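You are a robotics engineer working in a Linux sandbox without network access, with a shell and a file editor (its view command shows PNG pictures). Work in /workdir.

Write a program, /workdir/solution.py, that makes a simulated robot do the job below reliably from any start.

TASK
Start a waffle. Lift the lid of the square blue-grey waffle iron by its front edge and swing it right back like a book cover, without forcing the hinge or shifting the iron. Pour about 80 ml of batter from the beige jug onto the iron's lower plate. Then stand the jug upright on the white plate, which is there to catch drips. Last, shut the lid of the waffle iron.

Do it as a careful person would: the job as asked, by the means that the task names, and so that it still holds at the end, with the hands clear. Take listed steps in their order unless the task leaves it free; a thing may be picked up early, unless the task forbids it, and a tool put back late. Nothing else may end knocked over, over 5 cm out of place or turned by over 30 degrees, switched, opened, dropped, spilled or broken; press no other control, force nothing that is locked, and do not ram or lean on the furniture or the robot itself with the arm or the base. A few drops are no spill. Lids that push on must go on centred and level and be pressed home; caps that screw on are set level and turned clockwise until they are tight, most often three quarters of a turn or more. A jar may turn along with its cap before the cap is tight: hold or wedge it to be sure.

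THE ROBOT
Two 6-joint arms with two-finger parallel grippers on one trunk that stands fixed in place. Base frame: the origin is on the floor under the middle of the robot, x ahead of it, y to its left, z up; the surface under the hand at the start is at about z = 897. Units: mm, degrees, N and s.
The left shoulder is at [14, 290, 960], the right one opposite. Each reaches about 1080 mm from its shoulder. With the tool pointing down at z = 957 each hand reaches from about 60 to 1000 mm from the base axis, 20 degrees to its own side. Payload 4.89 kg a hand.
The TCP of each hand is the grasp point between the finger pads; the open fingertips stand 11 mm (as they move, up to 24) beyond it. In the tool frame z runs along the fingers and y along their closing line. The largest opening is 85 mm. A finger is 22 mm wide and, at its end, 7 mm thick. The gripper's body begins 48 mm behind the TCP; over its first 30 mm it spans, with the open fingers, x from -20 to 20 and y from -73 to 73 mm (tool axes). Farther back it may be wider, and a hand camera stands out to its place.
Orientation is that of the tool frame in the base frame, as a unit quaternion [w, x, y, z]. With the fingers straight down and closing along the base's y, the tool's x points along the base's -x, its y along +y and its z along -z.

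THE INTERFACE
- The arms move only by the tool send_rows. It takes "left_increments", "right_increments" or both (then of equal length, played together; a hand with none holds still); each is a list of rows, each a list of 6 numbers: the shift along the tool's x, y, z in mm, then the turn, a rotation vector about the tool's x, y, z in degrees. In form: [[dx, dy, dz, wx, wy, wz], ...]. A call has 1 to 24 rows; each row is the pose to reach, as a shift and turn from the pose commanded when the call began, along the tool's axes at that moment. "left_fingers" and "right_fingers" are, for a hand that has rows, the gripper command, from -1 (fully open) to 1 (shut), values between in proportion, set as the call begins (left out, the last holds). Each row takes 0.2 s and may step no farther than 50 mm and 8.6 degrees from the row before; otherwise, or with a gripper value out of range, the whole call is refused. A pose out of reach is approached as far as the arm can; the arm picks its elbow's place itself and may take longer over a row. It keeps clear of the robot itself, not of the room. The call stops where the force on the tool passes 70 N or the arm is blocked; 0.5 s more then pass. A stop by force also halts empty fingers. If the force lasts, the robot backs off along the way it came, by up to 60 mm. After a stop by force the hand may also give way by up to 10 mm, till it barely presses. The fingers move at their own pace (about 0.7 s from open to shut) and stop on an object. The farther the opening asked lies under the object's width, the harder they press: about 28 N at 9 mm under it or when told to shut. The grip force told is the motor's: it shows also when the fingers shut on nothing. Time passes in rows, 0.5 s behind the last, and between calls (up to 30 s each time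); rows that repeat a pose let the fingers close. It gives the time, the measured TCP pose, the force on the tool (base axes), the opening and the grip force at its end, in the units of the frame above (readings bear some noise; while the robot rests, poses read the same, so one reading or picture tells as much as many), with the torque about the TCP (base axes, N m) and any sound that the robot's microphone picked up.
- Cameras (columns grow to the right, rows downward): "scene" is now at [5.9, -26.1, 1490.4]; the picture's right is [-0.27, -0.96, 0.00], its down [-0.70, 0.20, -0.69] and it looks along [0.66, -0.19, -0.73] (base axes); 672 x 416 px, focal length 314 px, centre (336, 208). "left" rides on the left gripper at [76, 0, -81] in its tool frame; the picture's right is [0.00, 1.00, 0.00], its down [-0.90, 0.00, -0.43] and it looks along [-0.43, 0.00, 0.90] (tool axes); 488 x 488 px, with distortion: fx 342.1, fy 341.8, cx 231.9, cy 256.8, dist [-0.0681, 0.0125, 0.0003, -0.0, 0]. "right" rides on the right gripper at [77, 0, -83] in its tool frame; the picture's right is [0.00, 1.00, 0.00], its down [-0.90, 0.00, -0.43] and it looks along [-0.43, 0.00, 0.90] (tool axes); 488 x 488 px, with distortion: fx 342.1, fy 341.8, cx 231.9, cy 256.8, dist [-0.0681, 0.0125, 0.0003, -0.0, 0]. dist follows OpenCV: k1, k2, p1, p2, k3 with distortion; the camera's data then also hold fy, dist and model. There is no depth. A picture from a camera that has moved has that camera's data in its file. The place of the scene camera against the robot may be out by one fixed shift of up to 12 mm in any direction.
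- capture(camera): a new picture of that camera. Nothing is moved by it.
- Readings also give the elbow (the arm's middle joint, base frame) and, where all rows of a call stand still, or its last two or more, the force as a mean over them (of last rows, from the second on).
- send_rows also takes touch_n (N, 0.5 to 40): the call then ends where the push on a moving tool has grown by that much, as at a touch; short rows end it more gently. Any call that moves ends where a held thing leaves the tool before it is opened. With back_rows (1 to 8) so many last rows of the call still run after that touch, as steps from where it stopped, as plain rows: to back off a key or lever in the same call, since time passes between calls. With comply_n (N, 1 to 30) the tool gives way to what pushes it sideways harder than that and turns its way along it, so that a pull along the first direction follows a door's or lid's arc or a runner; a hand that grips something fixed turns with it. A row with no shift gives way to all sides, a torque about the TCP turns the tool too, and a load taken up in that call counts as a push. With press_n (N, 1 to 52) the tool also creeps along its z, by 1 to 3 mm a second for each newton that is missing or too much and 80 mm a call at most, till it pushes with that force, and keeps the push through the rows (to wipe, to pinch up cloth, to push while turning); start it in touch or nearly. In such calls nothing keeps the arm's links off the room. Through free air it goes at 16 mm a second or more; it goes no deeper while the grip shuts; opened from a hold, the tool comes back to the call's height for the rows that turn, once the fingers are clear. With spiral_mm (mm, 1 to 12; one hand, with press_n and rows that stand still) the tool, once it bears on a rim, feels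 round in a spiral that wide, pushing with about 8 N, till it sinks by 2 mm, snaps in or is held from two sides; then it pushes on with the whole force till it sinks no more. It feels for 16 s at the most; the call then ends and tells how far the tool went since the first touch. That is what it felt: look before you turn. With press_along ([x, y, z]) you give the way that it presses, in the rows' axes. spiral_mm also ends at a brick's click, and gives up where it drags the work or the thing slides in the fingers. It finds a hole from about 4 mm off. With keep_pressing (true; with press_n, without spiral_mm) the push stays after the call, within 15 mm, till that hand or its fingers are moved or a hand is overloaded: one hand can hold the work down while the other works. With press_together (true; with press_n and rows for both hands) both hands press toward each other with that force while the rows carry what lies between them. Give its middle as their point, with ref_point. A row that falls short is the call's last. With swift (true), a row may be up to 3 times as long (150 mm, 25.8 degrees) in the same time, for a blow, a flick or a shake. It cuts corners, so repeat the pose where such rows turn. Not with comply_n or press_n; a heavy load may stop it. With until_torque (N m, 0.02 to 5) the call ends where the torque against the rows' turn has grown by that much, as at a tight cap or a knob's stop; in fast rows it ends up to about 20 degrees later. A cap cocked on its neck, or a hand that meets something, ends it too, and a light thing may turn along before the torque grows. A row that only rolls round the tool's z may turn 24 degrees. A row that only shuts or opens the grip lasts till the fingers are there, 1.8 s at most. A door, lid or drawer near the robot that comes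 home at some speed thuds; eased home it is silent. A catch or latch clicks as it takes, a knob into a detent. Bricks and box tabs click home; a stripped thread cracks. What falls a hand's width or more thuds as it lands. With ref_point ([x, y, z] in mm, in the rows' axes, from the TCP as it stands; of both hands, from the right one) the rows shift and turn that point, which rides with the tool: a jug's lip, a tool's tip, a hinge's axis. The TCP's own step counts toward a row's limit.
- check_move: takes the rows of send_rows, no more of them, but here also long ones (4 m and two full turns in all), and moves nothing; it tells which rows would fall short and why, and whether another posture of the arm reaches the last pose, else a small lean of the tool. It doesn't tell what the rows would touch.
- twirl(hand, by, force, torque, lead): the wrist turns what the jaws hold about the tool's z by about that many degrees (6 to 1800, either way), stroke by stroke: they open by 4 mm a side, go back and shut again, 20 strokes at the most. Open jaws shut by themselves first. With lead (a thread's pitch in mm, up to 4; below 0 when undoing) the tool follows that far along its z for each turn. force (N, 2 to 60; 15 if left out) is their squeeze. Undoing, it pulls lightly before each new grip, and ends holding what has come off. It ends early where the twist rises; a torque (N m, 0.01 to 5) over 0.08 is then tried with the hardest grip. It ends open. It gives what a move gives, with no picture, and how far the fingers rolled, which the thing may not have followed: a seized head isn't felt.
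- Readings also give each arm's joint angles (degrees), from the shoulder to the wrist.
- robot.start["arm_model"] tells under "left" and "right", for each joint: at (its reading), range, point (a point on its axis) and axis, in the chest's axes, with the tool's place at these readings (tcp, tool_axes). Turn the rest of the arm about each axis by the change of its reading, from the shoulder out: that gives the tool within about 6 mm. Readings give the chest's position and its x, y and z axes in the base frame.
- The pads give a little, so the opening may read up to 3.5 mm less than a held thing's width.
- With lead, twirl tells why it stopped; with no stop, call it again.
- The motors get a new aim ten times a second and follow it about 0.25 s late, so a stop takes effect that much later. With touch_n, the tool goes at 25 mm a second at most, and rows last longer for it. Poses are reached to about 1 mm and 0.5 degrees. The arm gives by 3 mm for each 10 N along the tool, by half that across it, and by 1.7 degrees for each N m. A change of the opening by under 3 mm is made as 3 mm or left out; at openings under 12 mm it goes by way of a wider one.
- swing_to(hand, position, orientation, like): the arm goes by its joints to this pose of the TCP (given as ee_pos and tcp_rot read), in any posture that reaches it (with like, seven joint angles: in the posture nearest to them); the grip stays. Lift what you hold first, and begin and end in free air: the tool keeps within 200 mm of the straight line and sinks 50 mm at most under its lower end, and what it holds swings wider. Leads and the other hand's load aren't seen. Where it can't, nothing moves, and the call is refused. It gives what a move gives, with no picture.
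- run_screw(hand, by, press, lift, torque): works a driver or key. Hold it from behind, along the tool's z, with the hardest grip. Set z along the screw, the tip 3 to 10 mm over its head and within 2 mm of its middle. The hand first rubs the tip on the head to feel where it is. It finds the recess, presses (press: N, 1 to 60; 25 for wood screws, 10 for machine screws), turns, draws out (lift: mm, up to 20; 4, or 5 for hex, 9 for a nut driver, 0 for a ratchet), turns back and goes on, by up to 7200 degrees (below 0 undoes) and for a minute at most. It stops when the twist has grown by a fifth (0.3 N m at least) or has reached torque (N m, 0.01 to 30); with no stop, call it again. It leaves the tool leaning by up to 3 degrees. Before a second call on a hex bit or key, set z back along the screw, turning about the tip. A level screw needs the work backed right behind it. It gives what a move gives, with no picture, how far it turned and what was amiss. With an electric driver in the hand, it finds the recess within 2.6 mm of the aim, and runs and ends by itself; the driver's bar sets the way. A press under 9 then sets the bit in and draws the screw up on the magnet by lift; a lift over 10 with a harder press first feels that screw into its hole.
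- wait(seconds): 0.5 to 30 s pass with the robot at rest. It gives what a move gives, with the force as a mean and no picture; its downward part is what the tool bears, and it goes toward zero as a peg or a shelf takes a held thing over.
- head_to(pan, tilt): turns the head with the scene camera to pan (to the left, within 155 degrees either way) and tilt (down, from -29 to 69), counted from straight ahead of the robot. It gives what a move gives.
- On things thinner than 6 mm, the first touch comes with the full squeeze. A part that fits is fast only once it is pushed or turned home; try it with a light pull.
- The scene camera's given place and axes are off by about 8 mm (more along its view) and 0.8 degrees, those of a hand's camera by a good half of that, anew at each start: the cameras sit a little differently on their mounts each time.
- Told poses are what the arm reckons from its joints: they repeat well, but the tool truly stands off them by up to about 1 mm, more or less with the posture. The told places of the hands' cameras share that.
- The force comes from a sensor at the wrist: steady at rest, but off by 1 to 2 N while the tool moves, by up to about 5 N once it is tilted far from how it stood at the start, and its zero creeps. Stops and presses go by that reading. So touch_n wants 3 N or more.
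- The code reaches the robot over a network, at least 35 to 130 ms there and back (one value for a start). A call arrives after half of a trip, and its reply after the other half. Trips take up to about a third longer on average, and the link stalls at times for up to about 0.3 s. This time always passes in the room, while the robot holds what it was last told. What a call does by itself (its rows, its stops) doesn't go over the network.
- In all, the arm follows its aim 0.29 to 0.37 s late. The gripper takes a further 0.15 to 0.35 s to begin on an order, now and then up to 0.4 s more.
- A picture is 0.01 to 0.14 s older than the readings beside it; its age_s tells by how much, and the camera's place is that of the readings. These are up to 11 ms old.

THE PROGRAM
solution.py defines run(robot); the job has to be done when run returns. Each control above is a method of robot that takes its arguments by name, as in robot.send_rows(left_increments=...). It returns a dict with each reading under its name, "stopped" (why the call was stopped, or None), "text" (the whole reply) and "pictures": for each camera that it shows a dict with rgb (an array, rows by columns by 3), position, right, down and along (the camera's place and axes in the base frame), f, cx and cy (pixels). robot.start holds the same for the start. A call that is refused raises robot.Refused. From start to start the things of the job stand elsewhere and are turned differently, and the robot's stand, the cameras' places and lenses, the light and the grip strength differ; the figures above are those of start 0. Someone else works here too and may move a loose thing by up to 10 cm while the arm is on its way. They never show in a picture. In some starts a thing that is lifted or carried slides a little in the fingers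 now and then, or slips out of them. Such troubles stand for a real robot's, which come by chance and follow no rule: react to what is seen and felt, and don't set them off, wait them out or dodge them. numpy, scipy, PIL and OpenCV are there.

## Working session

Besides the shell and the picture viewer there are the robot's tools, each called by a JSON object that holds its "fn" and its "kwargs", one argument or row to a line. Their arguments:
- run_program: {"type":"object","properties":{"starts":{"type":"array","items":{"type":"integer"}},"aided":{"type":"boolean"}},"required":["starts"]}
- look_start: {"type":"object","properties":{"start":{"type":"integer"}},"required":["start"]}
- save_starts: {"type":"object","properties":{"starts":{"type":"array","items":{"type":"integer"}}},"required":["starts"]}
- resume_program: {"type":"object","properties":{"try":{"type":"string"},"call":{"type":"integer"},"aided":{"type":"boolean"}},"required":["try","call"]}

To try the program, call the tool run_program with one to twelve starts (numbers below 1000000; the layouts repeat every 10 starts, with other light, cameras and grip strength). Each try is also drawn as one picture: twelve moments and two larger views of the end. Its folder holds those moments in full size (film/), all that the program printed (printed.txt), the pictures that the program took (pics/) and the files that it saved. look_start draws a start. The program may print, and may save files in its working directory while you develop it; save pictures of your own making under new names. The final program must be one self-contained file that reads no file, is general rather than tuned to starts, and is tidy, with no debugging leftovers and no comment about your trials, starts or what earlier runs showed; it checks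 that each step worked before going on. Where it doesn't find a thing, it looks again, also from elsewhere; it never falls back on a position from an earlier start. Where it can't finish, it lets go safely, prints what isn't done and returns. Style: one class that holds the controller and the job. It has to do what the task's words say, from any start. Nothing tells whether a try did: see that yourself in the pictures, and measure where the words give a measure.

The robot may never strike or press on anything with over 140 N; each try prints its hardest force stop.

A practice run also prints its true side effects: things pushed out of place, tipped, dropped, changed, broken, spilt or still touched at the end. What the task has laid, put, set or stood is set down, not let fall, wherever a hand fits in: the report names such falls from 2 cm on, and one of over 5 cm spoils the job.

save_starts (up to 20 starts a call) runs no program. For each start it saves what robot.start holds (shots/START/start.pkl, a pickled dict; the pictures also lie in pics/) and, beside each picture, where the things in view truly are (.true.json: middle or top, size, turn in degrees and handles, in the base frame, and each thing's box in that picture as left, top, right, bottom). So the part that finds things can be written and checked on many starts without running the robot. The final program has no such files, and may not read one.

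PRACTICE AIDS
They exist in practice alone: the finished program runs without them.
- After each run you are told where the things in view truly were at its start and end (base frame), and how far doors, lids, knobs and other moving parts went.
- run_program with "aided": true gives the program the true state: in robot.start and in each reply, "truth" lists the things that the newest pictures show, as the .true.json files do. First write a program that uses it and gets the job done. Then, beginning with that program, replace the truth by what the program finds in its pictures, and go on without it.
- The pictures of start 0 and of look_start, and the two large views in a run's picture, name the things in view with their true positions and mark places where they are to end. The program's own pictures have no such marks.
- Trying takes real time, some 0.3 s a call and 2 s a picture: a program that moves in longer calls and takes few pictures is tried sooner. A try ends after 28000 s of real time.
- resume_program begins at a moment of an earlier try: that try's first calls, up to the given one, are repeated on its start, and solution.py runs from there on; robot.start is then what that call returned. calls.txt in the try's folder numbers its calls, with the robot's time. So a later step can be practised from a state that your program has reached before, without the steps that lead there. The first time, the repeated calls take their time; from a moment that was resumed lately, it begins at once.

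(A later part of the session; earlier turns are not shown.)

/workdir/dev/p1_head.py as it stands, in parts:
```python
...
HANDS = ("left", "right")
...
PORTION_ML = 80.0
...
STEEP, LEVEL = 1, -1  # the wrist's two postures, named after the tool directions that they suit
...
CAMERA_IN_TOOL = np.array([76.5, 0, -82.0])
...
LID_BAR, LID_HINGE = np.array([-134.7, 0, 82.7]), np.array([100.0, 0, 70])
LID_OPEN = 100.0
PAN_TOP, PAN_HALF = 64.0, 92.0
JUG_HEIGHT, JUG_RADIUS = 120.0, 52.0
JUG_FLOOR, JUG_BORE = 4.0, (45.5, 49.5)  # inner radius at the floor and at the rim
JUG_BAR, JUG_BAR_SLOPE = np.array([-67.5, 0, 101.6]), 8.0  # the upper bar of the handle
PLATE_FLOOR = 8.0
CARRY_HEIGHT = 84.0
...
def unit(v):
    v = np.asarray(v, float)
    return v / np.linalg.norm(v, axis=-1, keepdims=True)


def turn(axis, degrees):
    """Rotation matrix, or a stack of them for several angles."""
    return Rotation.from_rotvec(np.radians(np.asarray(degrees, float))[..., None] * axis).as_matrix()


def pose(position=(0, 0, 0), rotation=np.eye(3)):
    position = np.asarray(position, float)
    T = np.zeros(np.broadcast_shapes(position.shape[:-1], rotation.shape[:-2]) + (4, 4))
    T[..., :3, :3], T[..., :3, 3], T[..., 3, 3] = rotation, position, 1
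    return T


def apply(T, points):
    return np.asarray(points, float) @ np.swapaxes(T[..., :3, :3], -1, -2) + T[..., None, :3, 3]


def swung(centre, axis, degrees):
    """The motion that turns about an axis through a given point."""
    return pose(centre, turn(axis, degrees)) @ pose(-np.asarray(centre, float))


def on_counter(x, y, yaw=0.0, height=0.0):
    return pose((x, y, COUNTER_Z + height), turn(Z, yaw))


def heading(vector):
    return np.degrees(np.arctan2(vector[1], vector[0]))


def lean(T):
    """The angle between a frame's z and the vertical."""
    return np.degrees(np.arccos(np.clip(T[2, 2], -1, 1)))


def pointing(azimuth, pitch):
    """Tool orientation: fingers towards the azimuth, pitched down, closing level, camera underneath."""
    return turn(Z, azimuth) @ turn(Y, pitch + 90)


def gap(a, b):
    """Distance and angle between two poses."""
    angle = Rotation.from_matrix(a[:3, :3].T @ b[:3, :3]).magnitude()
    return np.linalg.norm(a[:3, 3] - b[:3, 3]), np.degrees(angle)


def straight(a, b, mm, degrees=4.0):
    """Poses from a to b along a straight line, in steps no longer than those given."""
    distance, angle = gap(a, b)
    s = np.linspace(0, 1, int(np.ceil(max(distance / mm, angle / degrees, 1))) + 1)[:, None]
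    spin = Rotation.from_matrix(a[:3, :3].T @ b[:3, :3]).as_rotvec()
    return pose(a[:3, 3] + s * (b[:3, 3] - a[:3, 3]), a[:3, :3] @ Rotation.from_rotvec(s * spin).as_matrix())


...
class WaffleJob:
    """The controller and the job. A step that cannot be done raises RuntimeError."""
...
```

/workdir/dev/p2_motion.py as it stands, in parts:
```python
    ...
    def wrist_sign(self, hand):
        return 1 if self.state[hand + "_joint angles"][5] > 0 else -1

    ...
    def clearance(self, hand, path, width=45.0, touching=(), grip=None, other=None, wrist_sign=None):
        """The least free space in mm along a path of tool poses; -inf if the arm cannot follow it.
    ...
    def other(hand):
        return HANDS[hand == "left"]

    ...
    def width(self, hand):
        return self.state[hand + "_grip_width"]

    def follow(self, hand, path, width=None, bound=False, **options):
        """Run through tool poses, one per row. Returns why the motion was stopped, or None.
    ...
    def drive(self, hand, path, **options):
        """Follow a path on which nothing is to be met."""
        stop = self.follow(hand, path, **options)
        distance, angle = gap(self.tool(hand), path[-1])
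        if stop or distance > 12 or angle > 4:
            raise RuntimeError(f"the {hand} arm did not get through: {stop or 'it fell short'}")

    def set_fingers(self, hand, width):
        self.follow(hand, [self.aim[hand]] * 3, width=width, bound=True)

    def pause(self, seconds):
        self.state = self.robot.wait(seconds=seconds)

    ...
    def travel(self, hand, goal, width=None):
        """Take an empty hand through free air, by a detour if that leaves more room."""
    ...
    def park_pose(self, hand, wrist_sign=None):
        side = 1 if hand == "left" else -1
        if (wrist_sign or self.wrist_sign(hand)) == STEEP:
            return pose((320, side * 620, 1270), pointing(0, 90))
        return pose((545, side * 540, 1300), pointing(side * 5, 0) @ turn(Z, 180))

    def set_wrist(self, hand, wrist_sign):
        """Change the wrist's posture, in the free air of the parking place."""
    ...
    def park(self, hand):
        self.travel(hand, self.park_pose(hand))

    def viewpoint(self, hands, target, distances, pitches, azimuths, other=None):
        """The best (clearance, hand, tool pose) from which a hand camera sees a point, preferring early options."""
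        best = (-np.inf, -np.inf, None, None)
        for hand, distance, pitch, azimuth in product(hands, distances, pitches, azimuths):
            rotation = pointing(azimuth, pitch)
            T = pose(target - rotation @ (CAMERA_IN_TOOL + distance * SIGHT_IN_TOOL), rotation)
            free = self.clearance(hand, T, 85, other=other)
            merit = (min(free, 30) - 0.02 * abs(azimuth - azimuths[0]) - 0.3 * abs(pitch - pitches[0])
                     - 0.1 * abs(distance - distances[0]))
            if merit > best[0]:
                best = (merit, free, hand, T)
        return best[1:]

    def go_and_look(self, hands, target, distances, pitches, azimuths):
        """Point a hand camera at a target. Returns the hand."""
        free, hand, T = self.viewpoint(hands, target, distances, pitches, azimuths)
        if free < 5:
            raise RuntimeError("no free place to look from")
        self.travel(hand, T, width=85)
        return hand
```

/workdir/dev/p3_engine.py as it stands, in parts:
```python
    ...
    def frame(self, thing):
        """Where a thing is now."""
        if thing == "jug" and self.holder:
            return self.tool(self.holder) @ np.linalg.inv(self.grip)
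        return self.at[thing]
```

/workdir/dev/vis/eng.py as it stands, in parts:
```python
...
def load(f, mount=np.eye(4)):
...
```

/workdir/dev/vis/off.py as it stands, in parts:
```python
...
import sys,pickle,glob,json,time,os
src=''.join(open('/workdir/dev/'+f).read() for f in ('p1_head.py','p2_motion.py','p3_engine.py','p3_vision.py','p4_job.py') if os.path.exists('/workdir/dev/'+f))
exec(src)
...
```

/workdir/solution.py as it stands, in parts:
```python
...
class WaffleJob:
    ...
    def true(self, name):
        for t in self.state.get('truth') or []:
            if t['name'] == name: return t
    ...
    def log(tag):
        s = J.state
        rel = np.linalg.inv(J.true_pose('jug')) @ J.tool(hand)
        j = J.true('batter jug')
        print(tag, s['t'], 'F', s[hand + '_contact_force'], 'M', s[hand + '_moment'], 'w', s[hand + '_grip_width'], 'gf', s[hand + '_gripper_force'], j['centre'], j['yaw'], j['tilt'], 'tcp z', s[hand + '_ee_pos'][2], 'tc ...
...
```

View /workdir/dev/v.png

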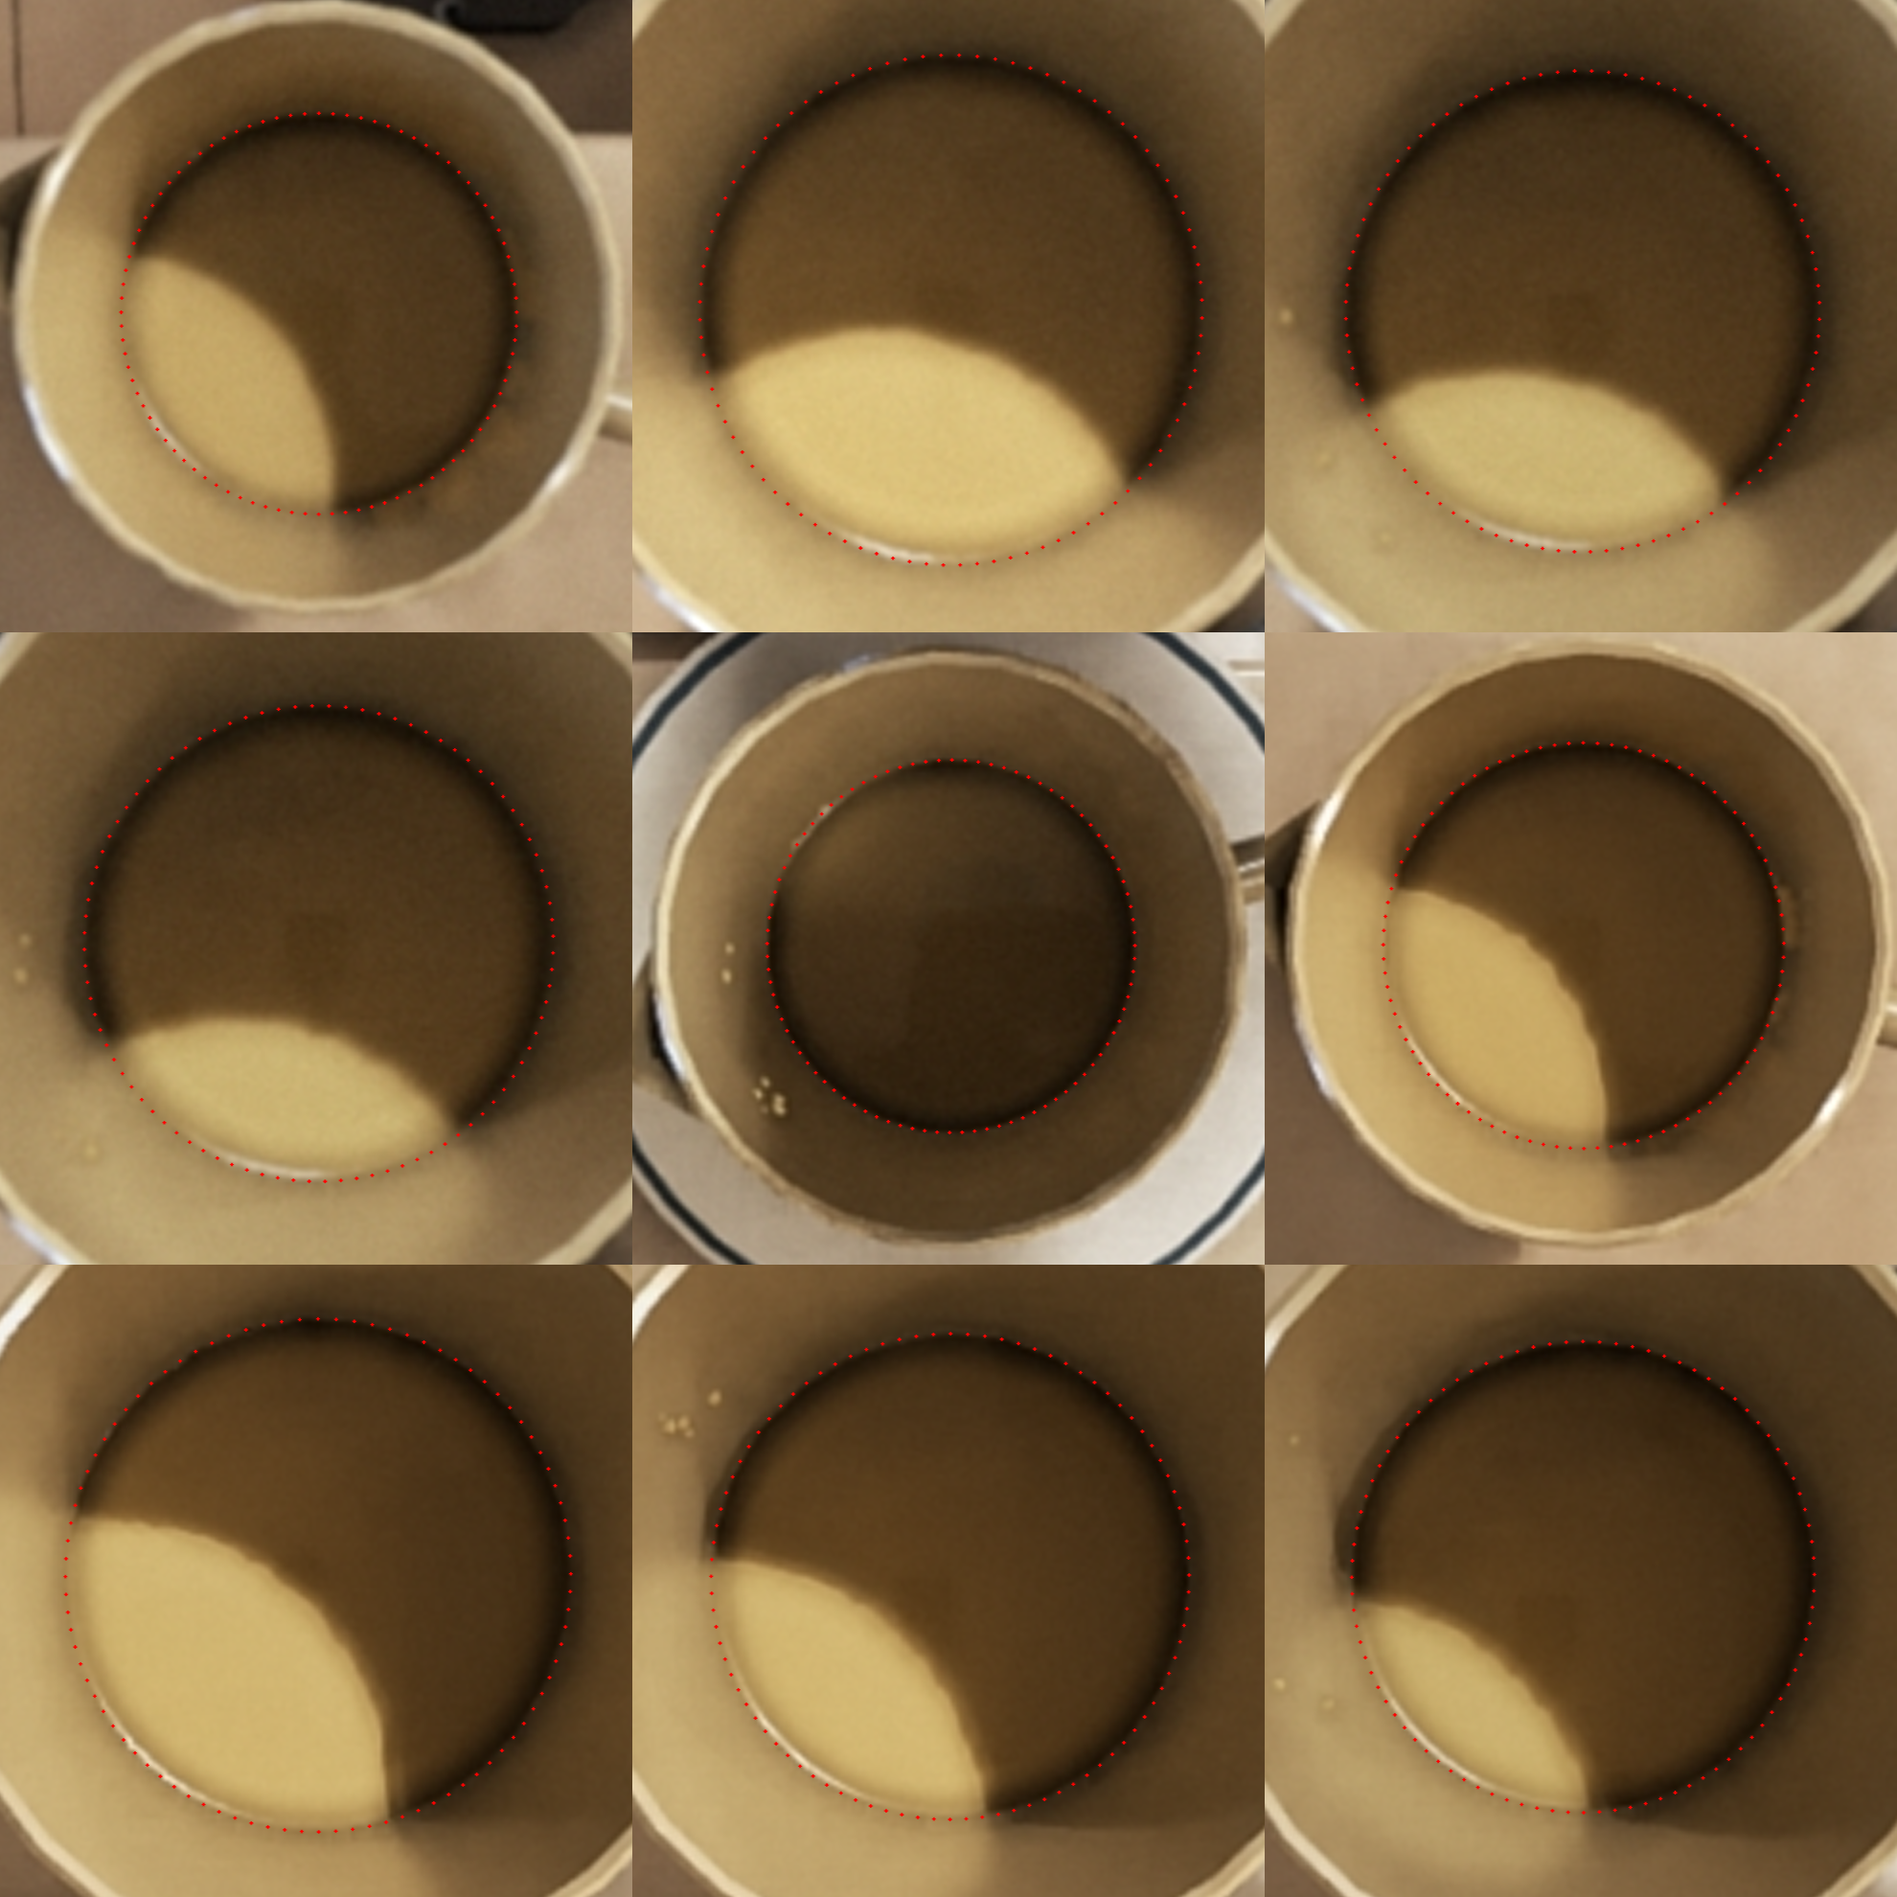

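```bash
cd /workdir/dev; cat > p3_vision.py <<'EOF'

    # ------------------------------------------------------------------ finding the things

    def calibrate(self, hand):
        """Correct the place of a hand's camera by where it sees the open fingers."""
        for roll in (0, 40, -40):
            self.travel(hand, self.park_pose(hand) @ pose(rotation=turn(Z, roll)), width=85)
            view, tool = self.look(hand), self.tool(hand)
            support, seen, _ = self.fit(view, "fingers", tool, self.width(hand), pivot=CAMERA_IN_TOOL,
                                        x=(18, 2), y=(14, 1.6), z=(22, 2.5), rx=0.3, ry=0.3, rz=0.3)
            if support > 0.55:
                self.mount[hand] = np.linalg.inv(view.frame) @ tool @ np.linalg.inv(seen) @ view.frame
                return
        raise RuntimeError(f"the {hand} camera does not make out its fingers")

    def overviews(self):
        """Yield pictures of the counter: by the head from several angles, then by each free hand."""
        free_hands = [hand for hand in HANDS if hand != self.holder]
        for hand in free_hands:
            self.park(hand)
        for pan, tilt in ((0, 45), (-25, 50), (25, 40)):
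            self.state = self.robot.head_to(pan=pan, tilt=tilt)
            yield self.look("scene")
        for hand, side in product(free_hands, (0, -250, 250)):
            if self.go_and_look([hand], on_counter(600, side)[:3, 3], (480, 400), (60, 75), (0, 30, -30)):
                yield self.look(hand)

    def spot(self, view, thing):
        """Search all the counter in a picture for a thing's rough place."""
        support, T, _ = self.fit(view, "body" if thing == "jug" else thing, on_counter(640, 0), self.lid_angle,
                                 blur=1.5, tries=6, by_colour=True, x=(250, 7), y=(550, 7))
        found = support > (0.42 if thing == "jug" else 0.25)
        if found:
            self.at[thing] = T
        return found

    def survey(self):
        for hand in HANDS:
            self.calibrate(hand)
        for view in self.overviews():
            missing = [thing for thing in ("iron", "jug", "plate") if thing not in self.at and not self.spot(view, thing)]
            if not missing:
                break
        else:
            raise RuntimeError("not found: the " + ", the ".join(missing))
        self.room = self.at["iron"]
        self.locate("iron")
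        self.room = self.at["iron"]

    def locate(self, thing):
        """Fix a thing's place from close by. If it is not near its last place, look for it everywhere."""
        inspect = {"iron": self.inspect_iron, "jug": self.inspect_jug, "plate": self.inspect_plate}[thing]
        if inspect(0) or inspect(40):
            return
        for view in self.overviews():
            if self.spot(view, thing) and (inspect(0) or inspect(-40)):
                return
        raise RuntimeError(f"the {thing} was not found")

    def inspect_iron(self, azimuth):
        """Measure the iron's place and its lid's angle from above its front."""
        iron, shut = self.at["iron"], self.lid_angle < 20
        target, distance, pitches = ((-45, 0, 90), 330, (70, 60)) if shut else ((0, 0, 130), 420, (50, 60))
        hand = self.go_and_look(HANDS, apply(iron, [target])[0], (distance,), pitches, azimuth + np.array([0, 20, -20]))
        if not hand:
            return False
        view = self.look(hand)
        guesses = (self.fit(view, "iron", iron, self.lid_angle, x=(130, 5), y=(130, 5), rz=(16, 4)),
                   self.fit(view, "iron", iron, 50, x=(15, 5), y=(15, 5), more=(52, 1.5)))
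        support, iron, angle = max((self.fit(view, "iron", T, angle, blur=1.5, tries=5, x=(14, 2), y=(14, 2), z=0.5,
                                             rz=(4.5, 1.5), more=1) for _, T, angle in guesses), key=lambda fit: fit[0])
        self.note("inspect iron", support, iron, angle)
        if support > 0.4:
            self.at["iron"], self.lid_angle = iron, float(angle)
        return support > 0.4

    def confirm_lid(self, hand):
        """Measure the lid again from just before its handle. False if it is not where it was taken to be."""
        freedom = dict(x=3, y=(10, 2), more=(8, 0.5))
        if self.lid_angle < 20:
            freedom = dict(x=(10, 2), y=(10, 2), z=1, rz=1, more=(4, 1))
        support, iron, angle = self.fit(self.look(hand), "iron", self.at["iron"], self.lid_angle, **freedom)
        self.note("confirm iron", support, iron, angle)
        if support > 0.38:
            self.at["iron"], self.lid_angle = iron, float(angle)
        return support > 0.38

    def inspect_jug(self, azimuth):
        """Measure the standing jug's place and turn from straight above."""
        jug = self.at["jug"]
        hand = self.go_and_look(HANDS, jug[:3, 3] + JUG_HEIGHT * Z, (230, 200), (103.5, 90),
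                                azimuth + np.array([0, 30, -30, 60, -60]))
        if not hand:
            return False
        view = self.look(hand)
        _, jug, _ = self.fit(view, "body", jug, x=(130, 4), y=(130, 4))
        on_handle, jug, _ = self.fit(view, "handle", jug, blur=1.5, tries=5, rz=(180, 1.5))
        support, jug, _ = self.fit(view, "jug", jug, x=1, y=1, rz=1)
        self.note("inspect jug", support, jug, on_handle)
        found = support > 0.38 and on_handle > 0.15
        if found:
            self.at["jug"] = jug
        return found

    def confirm_jug(self, hand):
        """Measure the jug again from just before its handle. False if it is not where it was taken to be."""
        support, jug, _ = self.fit(self.look(hand), "jug", self.at["jug"], pivot=JUG_BAR,
                                   x=(12, 2), y=(12, 3), z=1, rz=(9, 3))
        self.note("confirm jug", support, jug, 0)
        if support > 0.42:
            self.at["jug"] = jug
        return support > 0.42

    def inspect_plate(self, azimuth):
        """Measure the plate's place with a free hand's camera."""
        hand = self.go_and_look(HANDS, self.at["plate"][:3, 3] + 20 * Z, (380, 330), (103.5, 85, 65),
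                                azimuth + np.array([0, 30, -30, 60, -60, 90, -90]))
        if not hand:
            return False
        view = self.look(hand)
        _, plate, _ = self.fit(view, "plate", self.at["plate"], x=(130, 4), y=(130, 4))
        support, plate, _ = self.fit(view, "plate", plate, blur=1, tries=5, x=(6, 1), y=(6, 1), z=1)
        self.note("inspect plate", support, plate, 0)
        if support > 0.4:
            self.at["plate"] = on_counter(*plate[:2, 3])
        return support > 0.4

    def watch_grip(self):
        """See with the holding hand's camera how the jug sits in the fingers."""
        view, jug = self.look(self.holder), self.frame("jug")
        support, jug, _ = self.fit(view, "jug", jug, pivot=JUG_BAR, x=(6, 2), y=(6, 3), z=0.5, rx=1, ry=(8, 1), rz=1)
        self.note("watch grip", support, jug, 0)

    def read_level(self, watcher):
        """The batter's level above the foot of the held jug, seen from straight above; None if it is not made out."""
        self.pause(1.5)
        view, rim = self.look(watcher), JUG_HEIGHT * Z
        on_rim, jug, _ = self.fit(view, "jug", self.frame("jug"), pivot=rim, tries=5, x=(16, 2), y=(16, 2), z=(4, 2), rz=(8, 2))
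        on_batter, jug, level = self.fit(view, "batter", jug, 55, pivot=rim, blur=1.5, tries=5,
                                         more=(50, 2), rx=(6, 1), ry=(6, 1))
        self.note("level", on_rim, jug, (round(on_batter, 2), round(float(level), 2), round(lean(jug), 2)))
        if on_rim < 0.4 or on_batter < 0.35:
            return None
        self.grip = np.linalg.inv(jug) @ self.tool(self.holder)
        return float(level)
EOF
python3 - <<'EOF'
s=open('p2_motion.py').read()
a=s.index("    def go_and_look")
s=s[:a]+'''    def go_and_look(self, hands, target, distances, pitches, azimuths):
        """Point the camera of a free hand at a target. Returns the hand, or None if there is no room for it."""
        hands = [hand for hand in hands if hand != self.holder]
        free, hand, T = self.viewpoint(hands, target, distances, pitches, azimuths)
        if free < 5:
            return None
        if not self.holder:
            self.park(self.other(hand))
        self.travel(hand, T, width=85)
        return hand
'''
s=s.replace('''            free = self.clearance(hand, T, 85, other=other)
''','''            beside = other if self.holder else self.park_pose(self.other(hand))
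            free = self.clearance(hand, T, 85, other=beside)
''')
open('p2_motion.py','w').write(s)
EOF
cat > p4_job.py <<'EOF'

    # ------------------------------------------------------------------ the lid

    def lid_path(self, style, angles):
        """Tool poses that hold the lid's bar at these lid angles. The round bar turns between the pads."""
        shut_pitch, skew, camera_side, along = style
        angles = np.asarray(angles, float)
        pitch = np.interp(angles, (15, 75), (shut_pitch, 32))
        bar = swung(LID_HINGE, Y, angles) @ np.r_[LID_BAR + along * Y, 1]
        rotation = turn(Y, pitch) @ turn(Z, skew) @ pointing(0, 0) @ turn(Z, 90 * camera_side)
        return self.at["iron"] @ pose(bar[..., :3], rotation) @ pose(-3 * Z)

    def plan_lid(self):
        """The hand and the style of grip that swing the lid with most room to spare."""
        best = (-np.inf, -np.inf, None, None)
        for hand in HANDS:
            for style in product((35, 48, 60), (0, 25, -25), (1, -1), (0, 15, -15)):
                cost = 0.45 * (style[0] - 35) + 0.2 * abs(style[1]) + 0.2 * abs(style[3])
                if 30 - cost <= best[0]:
                    continue
                arc = self.lid_path(style, np.linspace(0, LID_OPEN, 11))
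                path = np.vstack([arc[:1] @ pose(-70 * Z), arc, arc[-1:] @ pose(-70 * Z)])
                free = self.clearance(hand, path, 40, ("lid", "iron"), other=self.park_pose(self.other(hand)))
                if min(free, 30) - cost > best[0]:
                    best = (min(free, 30) - cost, free, hand, style)
        if best[1] < 0:
            raise RuntimeError("the lid's handle cannot be reached")
        return best[2:]

    def take_lid(self):
        """Close a hand on the lid's bar. Returns the hand, the style of its grip and its force reading without load."""
        for _ in range(4):
            hand, style = self.plan_lid()
            self.park(self.other(hand))
            self.travel(hand, self.lid_path(style, self.lid_angle) @ pose(-70 * Z), width=42)
            if self.confirm_lid(hand):
                goal = self.lid_path(style, self.lid_angle)
                self.drive(hand, straight(self.tool(hand), goal @ pose(-45 * Z), 15)[1:])
                if not self.follow(hand, straight(self.tool(hand), goal, 5)[1:], touch_n=6):
                    self.pause(0.5)
                    zero = self.force(hand)
                    self.set_fingers(hand, 0)
                    if 11 < self.width(hand) < 20:
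                        return hand, style, zero
                self.back_off(hand, 42)
            self.locate("iron")
        raise RuntimeError("the lid's handle could not be gripped")

    def back_off(self, hand, width, distance=70):
        """Open the fingers and draw them straight back."""
        self.set_fingers(hand, width)
        here = self.tool(hand)
        self.follow(hand, straight(here, here @ pose(-distance * Z), 10)[1:])

    def force(self, hand):
        return np.array(self.state.get(hand + "_mean force", self.state[hand + "_contact_force"]), float)

    def lead_lid(self, hand, style, end, zero):
        """Lead the gripped lid to an angle in short arcs, giving way to any pull towards or away from the hinge."""
        axes, offset = self.at["iron"][:3, :3], np.zeros(3)
        marks = np.linspace(self.lid_angle, end, int(abs(end - self.lid_angle) / 6) + 2)
        for start, stop in zip(marks, marks[1:]):
            radial = axes @ turn(Y, start) @ unit(LID_BAR - LID_HINGE)
            force = self.force(hand) - zero
            self.dbg_arc(hand, start, force, radial, offset)
            if np.linalg.norm(force) > 25 or self.width(hand) < 8:
                return None
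            change = np.clip(0.18 * (force @ radial), -2, 2) * radial + 0.1 * (force @ axes[:, 1]) * axes[:, 1]
            shares = np.array([0.2, 0.4, 0.6, 0.8, 1, 1, 1])
            path = pose(offset + shares[:, None] * change) @ self.lid_path(style, start + shares * (stop - start))
            offset += change
            if self.follow(hand, path, bound=True):
                return None
            self.lid_angle = stop
        return offset

    def swing_lid(self, opening):
        """Open or shut the lid, and see that it stays so."""
        for _ in range(3):
            hand, style, zero = self.take_lid()
            near, end = (94.0, 98.0) if opening else (5.0, -4.0)
            offset = self.lead_lid(hand, style, near, zero)
            if offset is not None:
                creep = np.linspace(near, end, 25)[1:]
                self.follow(hand, pose(offset) @ self.lid_path(style, creep), bound=True, touch_n=4)
                self.lid_angle = max(end, 0.0)
            self.back_off(hand, 34)
            if not self.confirm_lid(hand):
                self.locate("iron")
            if self.lid_angle > 95 if opening else self.lid_angle < 1.5:
                return
        raise RuntimeError(f"the lid stands at {self.lid_angle:.0f} degrees")

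    # ------------------------------------------------------------------ the jug

    @staticmethod
    def handle_grip(side, slant):
        """Tool pose in the jug's frame: level, from one side, with the handle's upper bar lying on the lower pad.

        The pads thus bear the jug's weight and moment without relying on friction."""
        rotation = turn(Y, -JUG_BAR_SLOPE) @ pointing(side * (90 - slant), 0) @ turn(Z, 90 * side)
        return pose(JUG_BAR, rotation) @ pose(-2 * Z)

    @staticmethod
    def upright(grip, position, azimuth):
        """Jug poses, upright at a position and turned so that the hand that holds it points towards an azimuth."""
        return pose(position, turn(Z, np.asarray(azimuth) - heading(grip[:3, 2])))

    def carry_path(self, grip, start, goal, rows=None):
        """Tool poses that carry the jug, upright and with a soft start and end, between two tool poses."""
        a, b = (T @ np.linalg.inv(grip) for T in (start, goal))
        azimuths = heading(start[:3, 2]), heading(goal[:3, 2])
        if rows is None:
            rows = int(max(gap(a, b)[0] / 13, abs(azimuths[1] - azimuths[0]) / 3.5, gap(start, goal)[0] / 16)) + 4
        s = (1 - np.cos(np.linspace(0, np.pi, rows + 1)[1:])) / 2
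        position = a[:3, 3] + s[:, None] * (b[:3, 3] - a[:3, 3])
        return self.upright(grip, position, azimuths[0] + s * (azimuths[1] - azimuths[0])) @ grip

    def pour_path(self, grip, azimuth, tilts):
        """Tool poses that tilt the jug with its lip just short of the pan's middle and its wall clear of the pan."""
        iron, tilts = self.at["iron"], np.atleast_1d(np.asarray(tilts, float))
        facing = self.upright(grip, np.zeros(3), azimuth)[:3, :3]
        to_edge = PAN_HALF / np.abs(iron[:3, :2].T @ facing[:, 0]).max() - 12
        angle = np.radians(np.maximum(tilts, 1))
        height = CARRY_HEIGHT + np.minimum(JUG_HEIGHT * np.cos(angle), to_edge / np.tan(angle))
        lip = iron[:3, 3] - 18 * facing[:, 0] + height[:, None] * Z
        return pose(lip, facing @ turn(Y, tilts)) @ pose((-JUG_RADIUS, 0, -JUG_HEIGHT)) @ grip

    def room_to_carry(self, hand, path, grip, touching=()):
        """The clearance for a level hand along a path, with the other hand parked."""
        return self.clearance(hand, path, 28, touching, grip, self.park_pose(self.other(hand)), LEVEL)

    def plan_pour(self, hand, grip, start):
        """The best (merit, hand azimuth) for pouring, coming from a tool pose."""
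        options = []
        for azimuth in range(-80, 81, 10):
            tilting = self.pour_path(grip, azimuth, np.linspace(0, 78, 7))
            free = self.room_to_carry(hand, np.vstack([self.carry_path(grip, start, tilting[0], 6), tilting]), grip, ("iron",))
            options.append((min(free, 35) - 0.02 * abs(azimuth - heading(start[:3, 2])), azimuth))
        return max(options)

    def plan_placing(self, hand, grip, start):
        """The best (clearance, tool pose) with the jug standing on the plate, coming from a tool pose."""
        options = []
        for azimuth in range(-90, 91, 15):
            jug = self.upright(grip, self.at["plate"][:3, 3] + PLATE_FLOOR * Z, azimuth)
            T = jug @ grip
            way = self.carry_path(grip, start, pose((CARRY_HEIGHT - PLATE_FLOOR) * Z) @ T, 5)
            free = min(self.room_to_carry(hand, np.vstack([way, [T]]), grip, ("counter", "plate")),
                       self.room_to_carry(hand, T @ pose(-70 * Z), None, ("jug",)))
            room_at_lid = np.linalg.norm(apply(jug, [JUG_BAR]) - apply(self.at["iron"], [LID_BAR - 60 * X]))
            merit = min(free, 20) + 0.05 * min(room_at_lid, 150) - 0.02 * abs(azimuth - heading(start[:3, 2]))
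            options.append((merit, free, T))
        return max(options, key=lambda option: option[0])[1:]

    def plan_jug(self):
        """The hand and the grip with which the jug can be picked up, poured from and put on the plate."""
        best = (0.0, None, None)
        for slant, side, hand in product((0, 10, -10, 20), (1, -1), HANDS):
            grip, cost = self.handle_grip(side, slant), 1.2 * abs(slant)
            T = self.at["jug"] @ grip
            before, lifted = T @ pose(-70 * Z), pose(CARRY_HEIGHT * Z) @ T
            free = min(self.room_to_carry(hand, [pose(70 * Z) @ before, before, T, lifted], None, ("jug",)) + 10, 35)
            if free - cost > best[0]:
                free = min(free, self.plan_pour(hand, grip, lifted)[0])
            if free - cost > best[0]:
                free = min(free, self.plan_placing(hand, grip, lifted)[0] + 10)
            if free - cost > best[0]:
                best = (free - cost, hand, grip)
        if best[1] is None:
            raise RuntimeError("the jug's handle cannot be reached")
        return best[1:]

    def take_jug(self):
        """Grip the jug by its handle and lift it."""
        for _ in range(5):
            self.locate("jug")
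            hand, grip = self.plan_jug()
            self.set_wrist(self.other(hand), STEEP)
            self.park(self.other(hand))
            self.set_wrist(hand, LEVEL)
            self.travel(hand, self.at["jug"] @ grip @ pose(-70 * Z), width=28)
            if not self.confirm_jug(hand):
                continue
            goal = self.at["jug"] @ grip
            self.drive(hand, straight(self.tool(hand), goal @ pose(-45 * Z), 12)[1:])
            if not self.follow(hand, straight(self.tool(hand), goal, 4)[1:], touch_n=4):
                self.set_fingers(hand, 0)
                if 8 < self.width(hand) < 17:
                    self.holder, self.grip = hand, grip
                    self.watch_grip()
                    self.carry(straight(goal, pose(15 * Z) @ goal, 3)[1:])
                    self.carry(self.carry_path(self.grip, self.aim[hand], pose(CARRY_HEIGHT * Z) @ goal))
                    self.watch_grip()
                    return
            self.back_off(hand, 28)
        raise RuntimeError("the jug's handle could not be gripped")

    def carry(self, path):
        """Follow a path with the jug, and see that it is still held."""
        self.drive(self.holder, path)
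        if self.width(self.holder) < 6:
            raise RuntimeError("the jug has slipped from the fingers")

    def plan_gauging(self):
        """A tool pose for holding the jug, over the plate if possible, and one for looking straight into it."""
        hand, start = self.holder, self.aim[self.holder]
        spots = [self.at["plate"][:3, 3] + CARRY_HEIGHT * Z, *apply(self.room, [(-235, y, CARRY_HEIGHT) for y in (0, -100)])]
        best = (0.0, None, None)
        for (rank, spot), azimuth in product(enumerate(spots), (0, 30, -30, 60, -60)):
            cost = 5 * rank + 0.02 * abs(azimuth - heading(start[:3, 2]))
            if 25 - cost <= best[0]:
                continue
            T = self.upright(self.grip, spot, azimuth) @ self.grip
            free = min(25, self.room_to_carry(hand, self.carry_path(self.grip, start, T, 5), self.grip),
                       self.plan_pour(hand, self.grip, T)[0])
            if free - cost > best[0]:
                room, _, view = self.viewpoint([self.other(hand)], spot + JUG_HEIGHT * Z, (165,), (103.5,),
                                               (0, 30, -30, 60, -60, 90, -90, 120, -120, 150, -150), other=T)
                if min(free, room) - cost > best[0]:
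                    best = (min(free, room) - cost, T, view)
        if best[1] is None:
            raise RuntimeError("there is no place to look into the jug")
        return best[1:]

    def gauge(self, place, view):
        """Show the jug to the other hand's camera. Returns the ml in it and renews the knowledge of the grip."""
        hand, watcher = self.holder, self.other(self.holder)
        self.carry(self.carry_path(self.grip, self.aim[hand], place))
        for roll in (0, 25, -25):
            self.travel(watcher, swung(self.frame("jug")[:3, 3], Z, roll) @ view, width=85)
            level = self.read_level(watcher)
            if level is not None:
                self.dbg_oblique(watcher)
                self.park(watcher)
                return self.volume_below(level)
        raise RuntimeError("the batter's level cannot be read")

    @staticmethod
    def volume_below(level):
        """The ml in the upright jug at a level above its foot."""
        low, high = np.interp((JUG_FLOOR, level), (JUG_FLOOR, JUG_HEIGHT), JUG_BORE)
        return np.pi * (level - JUG_FLOOR) * (low * low + low * high + high * high) / 3000

    @staticmethod
    def tilt_that_keeps(volume):
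        """The tilt at which just this many ml stay behind the lip."""
        tilts = np.arange(88.0, 0, -0.5)
        z = np.linspace(JUG_FLOOR, JUG_HEIGHT, 200)
        radius = np.interp(z, (JUG_FLOOR, JUG_HEIGHT), JUG_BORE)
        shore = np.clip((JUG_BORE[1] - (JUG_HEIGHT - z) / np.tan(np.radians(tilts))[:, None]) / radius, -1, 1)
        area = radius ** 2 * (np.arccos(shore) - shore * np.sqrt(1 - shore ** 2))
        return float(np.interp(volume, area.mean(1) * (JUG_HEIGHT - JUG_FLOOR) / 1000, tilts))

    def pour_once(self, onset, tilt):
        """Tilt the jug over the pan, slowly from where the batter reaches the lip, let it run, and right the jug."""
        hand = self.holder
        merit, azimuth = self.plan_pour(hand, self.grip, self.aim[hand])
        if merit < 0:
            raise RuntimeError("the pan cannot be reached with the jug")
        self.carry(self.carry_path(self.grip, self.aim[hand], self.pour_path(self.grip, azimuth, 0)[0]))
        ease = (1 - np.cos(np.linspace(0, np.pi, 25)[1:])) / 2
        dry = min(onset, tilt) - 10
        self.carry(self.pour_path(self.grip, azimuth, dry * ease))
        self.watch_grip()
        self.carry(self.pour_path(self.grip, azimuth, np.linspace(dry, tilt, 25)[1:]))
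        self.pause(7)
        self.dbg_pour(onset, tilt)
        self.carry(self.pour_path(self.grip, azimuth, tilt - 20 * ease[1::2]))
        self.carry(self.pour_path(self.grip, azimuth, (tilt - 20) * (1 - ease)))

    def pour(self):
        """Pour the portion in a first, short helping and then the rest, gauging the jug in between."""
        place, view = self.plan_gauging()
        full = left = self.gauge(place, view)
        excess, helping = -3.0, 0.55 * PORTION_ML
        for _ in range(5):
            tilt = self.tilt_that_keeps(left - helping) + excess
            self.pour_once(self.tilt_that_keeps(left), tilt)
            before, left = left, self.gauge(place, view)
            print(f"poured {full - left:.0f} ml of {full:.0f} ml")
            helping = PORTION_ML - (full - left)
            if helping < 7:
                return
            excess = tilt - self.tilt_that_keeps(left) if before - left > 5 else excess + 2
        raise RuntimeError(f"only {full - left:.0f} ml came out")

    def place_jug(self):
        """Stand the jug on the middle of the plate and let go."""
        hand = self.holder
        for _ in range(4):
            free, T = self.plan_placing(hand, self.grip, self.aim[hand])
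            if free < 0:
                raise RuntimeError("the plate cannot be reached with the jug")
            self.carry(self.carry_path(self.grip, self.aim[hand], pose((CARRY_HEIGHT - PLATE_FLOOR) * Z) @ T))
            self.carry(self.carry_path(self.grip, self.aim[hand], pose(30 * Z) @ T))
            expected = self.at["plate"]
            self.locate("plate")
            shift = self.at["plate"][:3, 3] - expected[:3, 3]
            if np.linalg.norm(shift) < 35:
                break
            self.park(self.other(hand))
            self.carry(self.carry_path(self.grip, self.aim[hand], pose((CARRY_HEIGHT - PLATE_FLOOR) * Z) @ T))
        self.park(self.other(hand))
        self.carry(self.carry_path(self.grip, self.aim[hand], pose(shift + 20 * Z) @ T))
        self.set_down(pose(shift) @ T)
        self.set_wrist(hand, STEEP)
        self.locate("jug")

    def set_down(self, standing):
        """Lower the jug to where it should stand till its weight is taken, and draw the finger out of the handle."""
        hand = self.holder
        self.carry(straight(self.aim[hand], pose(8 * Z) @ standing, 4)[1:])
        stop = self.follow(hand, straight(self.tool(hand), pose(-8 * Z) @ standing, 0.8)[1:], touch_n=4.5)
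        self.dbg_land(stop, standing)
        self.at["jug"], self.holder = standing @ np.linalg.inv(self.grip), None
        self.back_off(hand, 28)

    # ------------------------------------------------------------------ the job

    def pour_batter(self):
        self.take_jug()
        self.pour()

    def run(self):
        steps = [("find the iron, the jug and the plate", self.survey), ("open the lid", lambda: self.swing_lid(True)),
                 ("pour the batter", self.pour_batter), ("stand the jug on the plate", self.place_jug),
                 ("shut the lid", lambda: self.swing_lid(False))]
        for index, (name, step) in enumerate(steps):
            step()
            print(round(self.state["t"]), "done:", name)
        for hand in HANDS:
            self.park(hand)
EOF
cat > p5_debug.py <<'EOF'


class Debug(WaffleJob):
    OBLIQUE = True
    count = 0
    seen = {}
    def look(self, camera):
        import pickle, inspect
        real = self.robot.capture
        class R:
            def capture(_, camera):
                r = real(camera=camera); self.last = r; return r
        robot, self.robot = self.robot, R()
        view = WaffleJob.look(self, camera)
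        self.robot = robot
        self.seen = {t['name']: t for t in self.last.get('truth') or []}
        self.count += 1
        tag = inspect.stack()[1].function
        pickle.dump({'pic': self.last['pictures'][camera], 'cam': camera, 'truth': self.last.get('truth'), 'tool': {h: self.tool(h) for h in HANDS},
                     'width': {h: self.width(h) for h in HANDS}, 'sign': {h: self.wrist_sign(h) for h in HANDS}, 'mount': dict(self.mount), 'at': dict(self.at),
                     'holder': self.holder, 'grip': self.grip, 'lid': self.lid_angle, 'state': {k: v for k, v in self.state.items() if 'force' in k or 'moment' in k}}, open(f'{self.count:02d}_{tag}.pkl', 'wb'))
        return view
    def note(self, what, support, T, extra):
        np.set_printoptions(precision=1, suppress=True, linewidth=200)
        out = ''
        j, l, p = [self.seen.get(n) for n in ('batter jug', 'waffle iron lid', 'side plate')]
        if 'iron' in what and l:
            out = f"err {T[:3, 3] - (l['pivot'][0] - 100, l['pivot'][1], 897)} yaw {heading(T[:3, 0]):.1f} lid true {l['now']}"
        elif 'plate' in what and p:
            out = f"err {T[:2, 3] - p['centre'][:2]}"
        elif j and 'iron' not in what and 'plate' not in what:
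            out = f"err {apply(T, [(-21, 0, 60)])[0] - j['centre']} yaw {(heading(np.cross(T[:3, 1], Z)) - j['yaw'] + 180) % 360 - 180:.1f} tilt {lean(T):.1f} true {j['tilt']}"
        elif not self.seen:
            out = f"at {T[:3, 3]} yaw {heading(np.cross(T[:3, 1], Z)):.1f} tilt {lean(T):.1f}"
        if self.holder:
            g = np.linalg.inv(T) @ self.tool(self.holder); side = np.sign(g[1, 2])
            d = np.linalg.inv(self.handle_grip(side, 0)) @ g
            if 'plate' not in what: out += f" | grip {g[:3, 3] - JUG_BAR} {np.degrees(Rotation.from_matrix(g[:3,:3] @ self.handle_grip(side, 0)[:3,:3].T).as_rotvec())} w {self.width(self.holder)}"
        print(round(self.state['t']), what, round(float(support), 2), np.round(extra, 2).tolist(), out)
    def dbg_arc(self, hand, start, force, radial, offset):
        self.arc = max(getattr(self, 'arc', 0), np.linalg.norm(force))
    def swing_lid(self, opening):
        self.arc = 0
        WaffleJob.swing_lid(self, opening)
        print('   lid force', round(self.arc, 1))
    def dbg_pour(self, onset, tilt):
        print('   onset', round(onset, 2), 'tilt', round(tilt, 2))
        self.watch_grip()
    def dbg_land(self, stop, standing):
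        print('   landed', stop, (self.tool(self.holder) - standing)[:3, 3])
    def dbg_oblique(self, watcher):
        if not self.OBLIQUE: return
        here, c = self.aim[watcher], apply(self.frame('jug'), [(0, 0, 100)])[0]
        for axis, deg in ((here[:3, 1], 24), (here[:3, 1], -24), (np.cross(here[:3, 1], Z), 24), (np.cross(here[:3, 1], Z), -24)):
            T = pose(25 * Z) @ swung(c, axis, deg) @ here
            path = straight(self.tool(watcher), T, 25, 6)[1:]
            if self.clearance(watcher, path, 85) > 5:
                self.drive(watcher, path); self.pause(0.5); self.look(watcher)
                self.drive(watcher, straight(self.tool(watcher), here, 25, 6)[1:])
    def plan_jug(self):
        r = WaffleJob.plan_jug(self); print('   jug plan', r[0], round(heading(r[1][:3, 2])), 'azimuth', round(heading((self.at['jug'] @ r[1])[:3, 2]))); return r
    def plan_lid(self):
        r = WaffleJob.plan_lid(self); print('   lid plan', r); return r


def run(robot):
    Debug(robot).run()
EOF
cat > build.sh <<'EOF'
#!/bin/bash
cd /workdir; cat dev/p1_head.py dev/p2_motion.py dev/p3_engine.py dev/p3_vision.py dev/p4_job.py $(for f in "$@"; do echo dev/$f; done) > solution.py; python3 -m py_compile solution.py
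EOF
cat > fake.py <<'EOF'
"""kinematic dry run of the planner on saved and random layouts"""
import sys,json,pickle,time,os
exec(''.join(open('/workdir/dev/'+f).read() for f in ('p1_head.py','p2_motion.py','p3_engine.py','p3_vision.py','p4_job.py')))
def quat(T):
    q=Rotation.from_matrix(T[:3,:3]).as_quat(); return [q[3],*q[:3]]
class Fake:
    def __init__(s,n):
        s.start=pickle.load(open(f'/workdir/shots/{n%20}/start.pkl','rb')); s.start.pop('pictures')
        th={}
        for c in ['scene','left','right']:
            for t in json.load(open(f'/workdir/shots/{n%20}/pics/000_{c}.true.json'))['things']: th[t['name']]=t
        l=th['waffle iron lid']; j=th['batter jug']; R=turn(Z,j['yaw'])
        s.true={'iron':on_counter(l['pivot'][0]-100,l['pivot'][1]),'plate':on_counter(*th['side plate']['centre'][:2]),'jug':pose(np.array(j['centre'])-R@[-21,0,60],R)}
        if n>=20:
            rng=np.random.default_rng(n)
            while True:
                I=s.true['iron'][:2,3]; big=n>=1000
                J=I+(rng.uniform(-275,-170),rng.uniform(-420,-60) if big else rng.uniform(-330,-100)); P=I+(rng.uniform(-265,-215),rng.uniform(-30,150) if big else rng.uniform(40,150))
                T=on_counter(*J,rng.uniform(-180,180)); h=apply(T,[(-90,0,0)])[0][:2]
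                inside=lambda p,m:(p[0]>I[0]-125-m and abs(p[1]-I[1])<100+m) or (p[0]>I[0]-109-m and p[1]<I[1]-240+m)
                if np.linalg.norm(J-P)>175 and np.linalg.norm(h-P)>120 and not inside(J,60) and not inside(h,15): break
            s.true['jug']=T; s.true['plate']=on_counter(*P)
        s.st=dict(s.start); s.calls=0
    def send_rows(s,**k):
        s.calls+=1
        for h in HANDS:
            if h+'_increments' in k:
                rows=np.array(k[h+'_increments']); w,x,y,z=s.st[h+'_tcp_rot']
                T=pose(s.st[h+'_ee_pos'],Rotation.from_quat([x,y,z,w]).as_matrix())
                P=[T]+[T@pose(r[:3],Rotation.from_rotvec(np.radians(r[3:])).as_matrix()) for r in rows]
                for a,b in zip(P,P[1:]):
                    g=gap(a,b); assert g[0]<=50 and g[1]<=8.6,g
                s.st[h+'_ee_pos']=P[-1][:3,3]; s.st[h+'_tcp_rot']=quat(P[-1]); s.st['t']+=0.2*len(rows)+0.5
                if h+'_fingers' in k: s.st[h+'_grip_width']=max(13,(1-k[h+'_fingers'])*42.5)
                s.st[h+'_mean force']=[0,0,0]
        s.st['stopped']='touch' if k.get('touch_n')==4.5 else None
        return dict(s.st)
    def swing_to(s,hand,position,orientation,like):
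        s.st[hand+'_ee_pos']=position; s.st[hand+'_tcp_rot']=orientation; s.st[hand+'_joint angles']=like; s.st['t']+=5; return dict(s.st)
    def head_to(s,**k): return dict(s.st)
    def wait(s,seconds): s.st['t']+=seconds; return dict(s.st)
    class Refused(Exception): pass
class Dry(WaffleJob):
    levels=None
    def look(s,c): return None
    def fit(s,view,thing,guess,extra=0.0,**k):
        if thing=='batter':
            s.levels=s.levels or [42,35,30]; return 1,guess,s.levels.pop(0)
        if thing=='iron': return 1,s.robot.true['iron'],s.lid_angle
        if thing=='plate': return 1,s.robot.true['plate'],0
        if thing=='body' and 'jug' not in s.at: return 1,s.robot.true['jug'],0
        return 1,guess,extra
    def note(s,*a): pass
    dbg_arc=dbg_pour=dbg_land=dbg_oblique=note
    def plan_lid(s):
        r=super().plan_lid(); s.log.append(f'lid {r[0][0]} {r[1]}'); return r
    def plan_jug(s):
        r=super().plan_jug(); s.log.append(f"jug {r[0][0]} {round(heading(r[1][:3,2]))} az {round(heading((s.at['jug']@r[1])[:3,2]))} pour {np.round(s.plan_pour(r[0],r[1],pose(84*Z)@s.at['jug']@r[1]))}"); return r
    def plan_gauging(s):
        r=super().plan_gauging(); s.log.append(f"gauge {np.linalg.norm((r[0]@np.linalg.inv(s.grip)-s.at['plate'])[:2,3]):.0f} {round(heading(r[0][:3,2]))}"); return r
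def dry(n):
    global print
    t=time.time(); f=Fake(n); d=Dry(f); d.log=[]; out=[]; import builtins; print=lambda *a:out.append(' '.join(map(str,a)))
    try: d.run()
    except RuntimeError as e: d.log.append(f'FAIL {e}')
    d.log+=['FAIL '+o for o in out if 'not done' in o.lower()]
    builtins.print(n,(f.true['jug']-f.true['iron'])[:2,3].round(),round(heading(f.true['jug'][:3,0])),(f.true['plate']-f.true['iron'])[:2,3].round(),' | '.join(d.log),f.calls,round(f.st['t']),round(time.time()-t,1),flush=True)
if __name__=='__main__':
    for n in range(int(sys.argv[1]),int(sys.argv[2])): dry(n)
EOF
python3 fake.py 0 10
```

```text
Traceback (most recent call last):
  File "/workdir/dev/fake.py", line 69, in <module>
    for n in range(int(sys.argv[1]),int(sys.argv[2])): dry(n)
                                                       ~~~^^^
  File "/workdir/dev/fake.py", line 64, in dry
    try: d.run()
         ~~~~~^^
  File "<string>", line 1128, in run
  File "<string>", line 692, in survey
  File "<string>", line 665, in calibrate
AttributeError: 'NoneType' object has no attribute 'frame'
```

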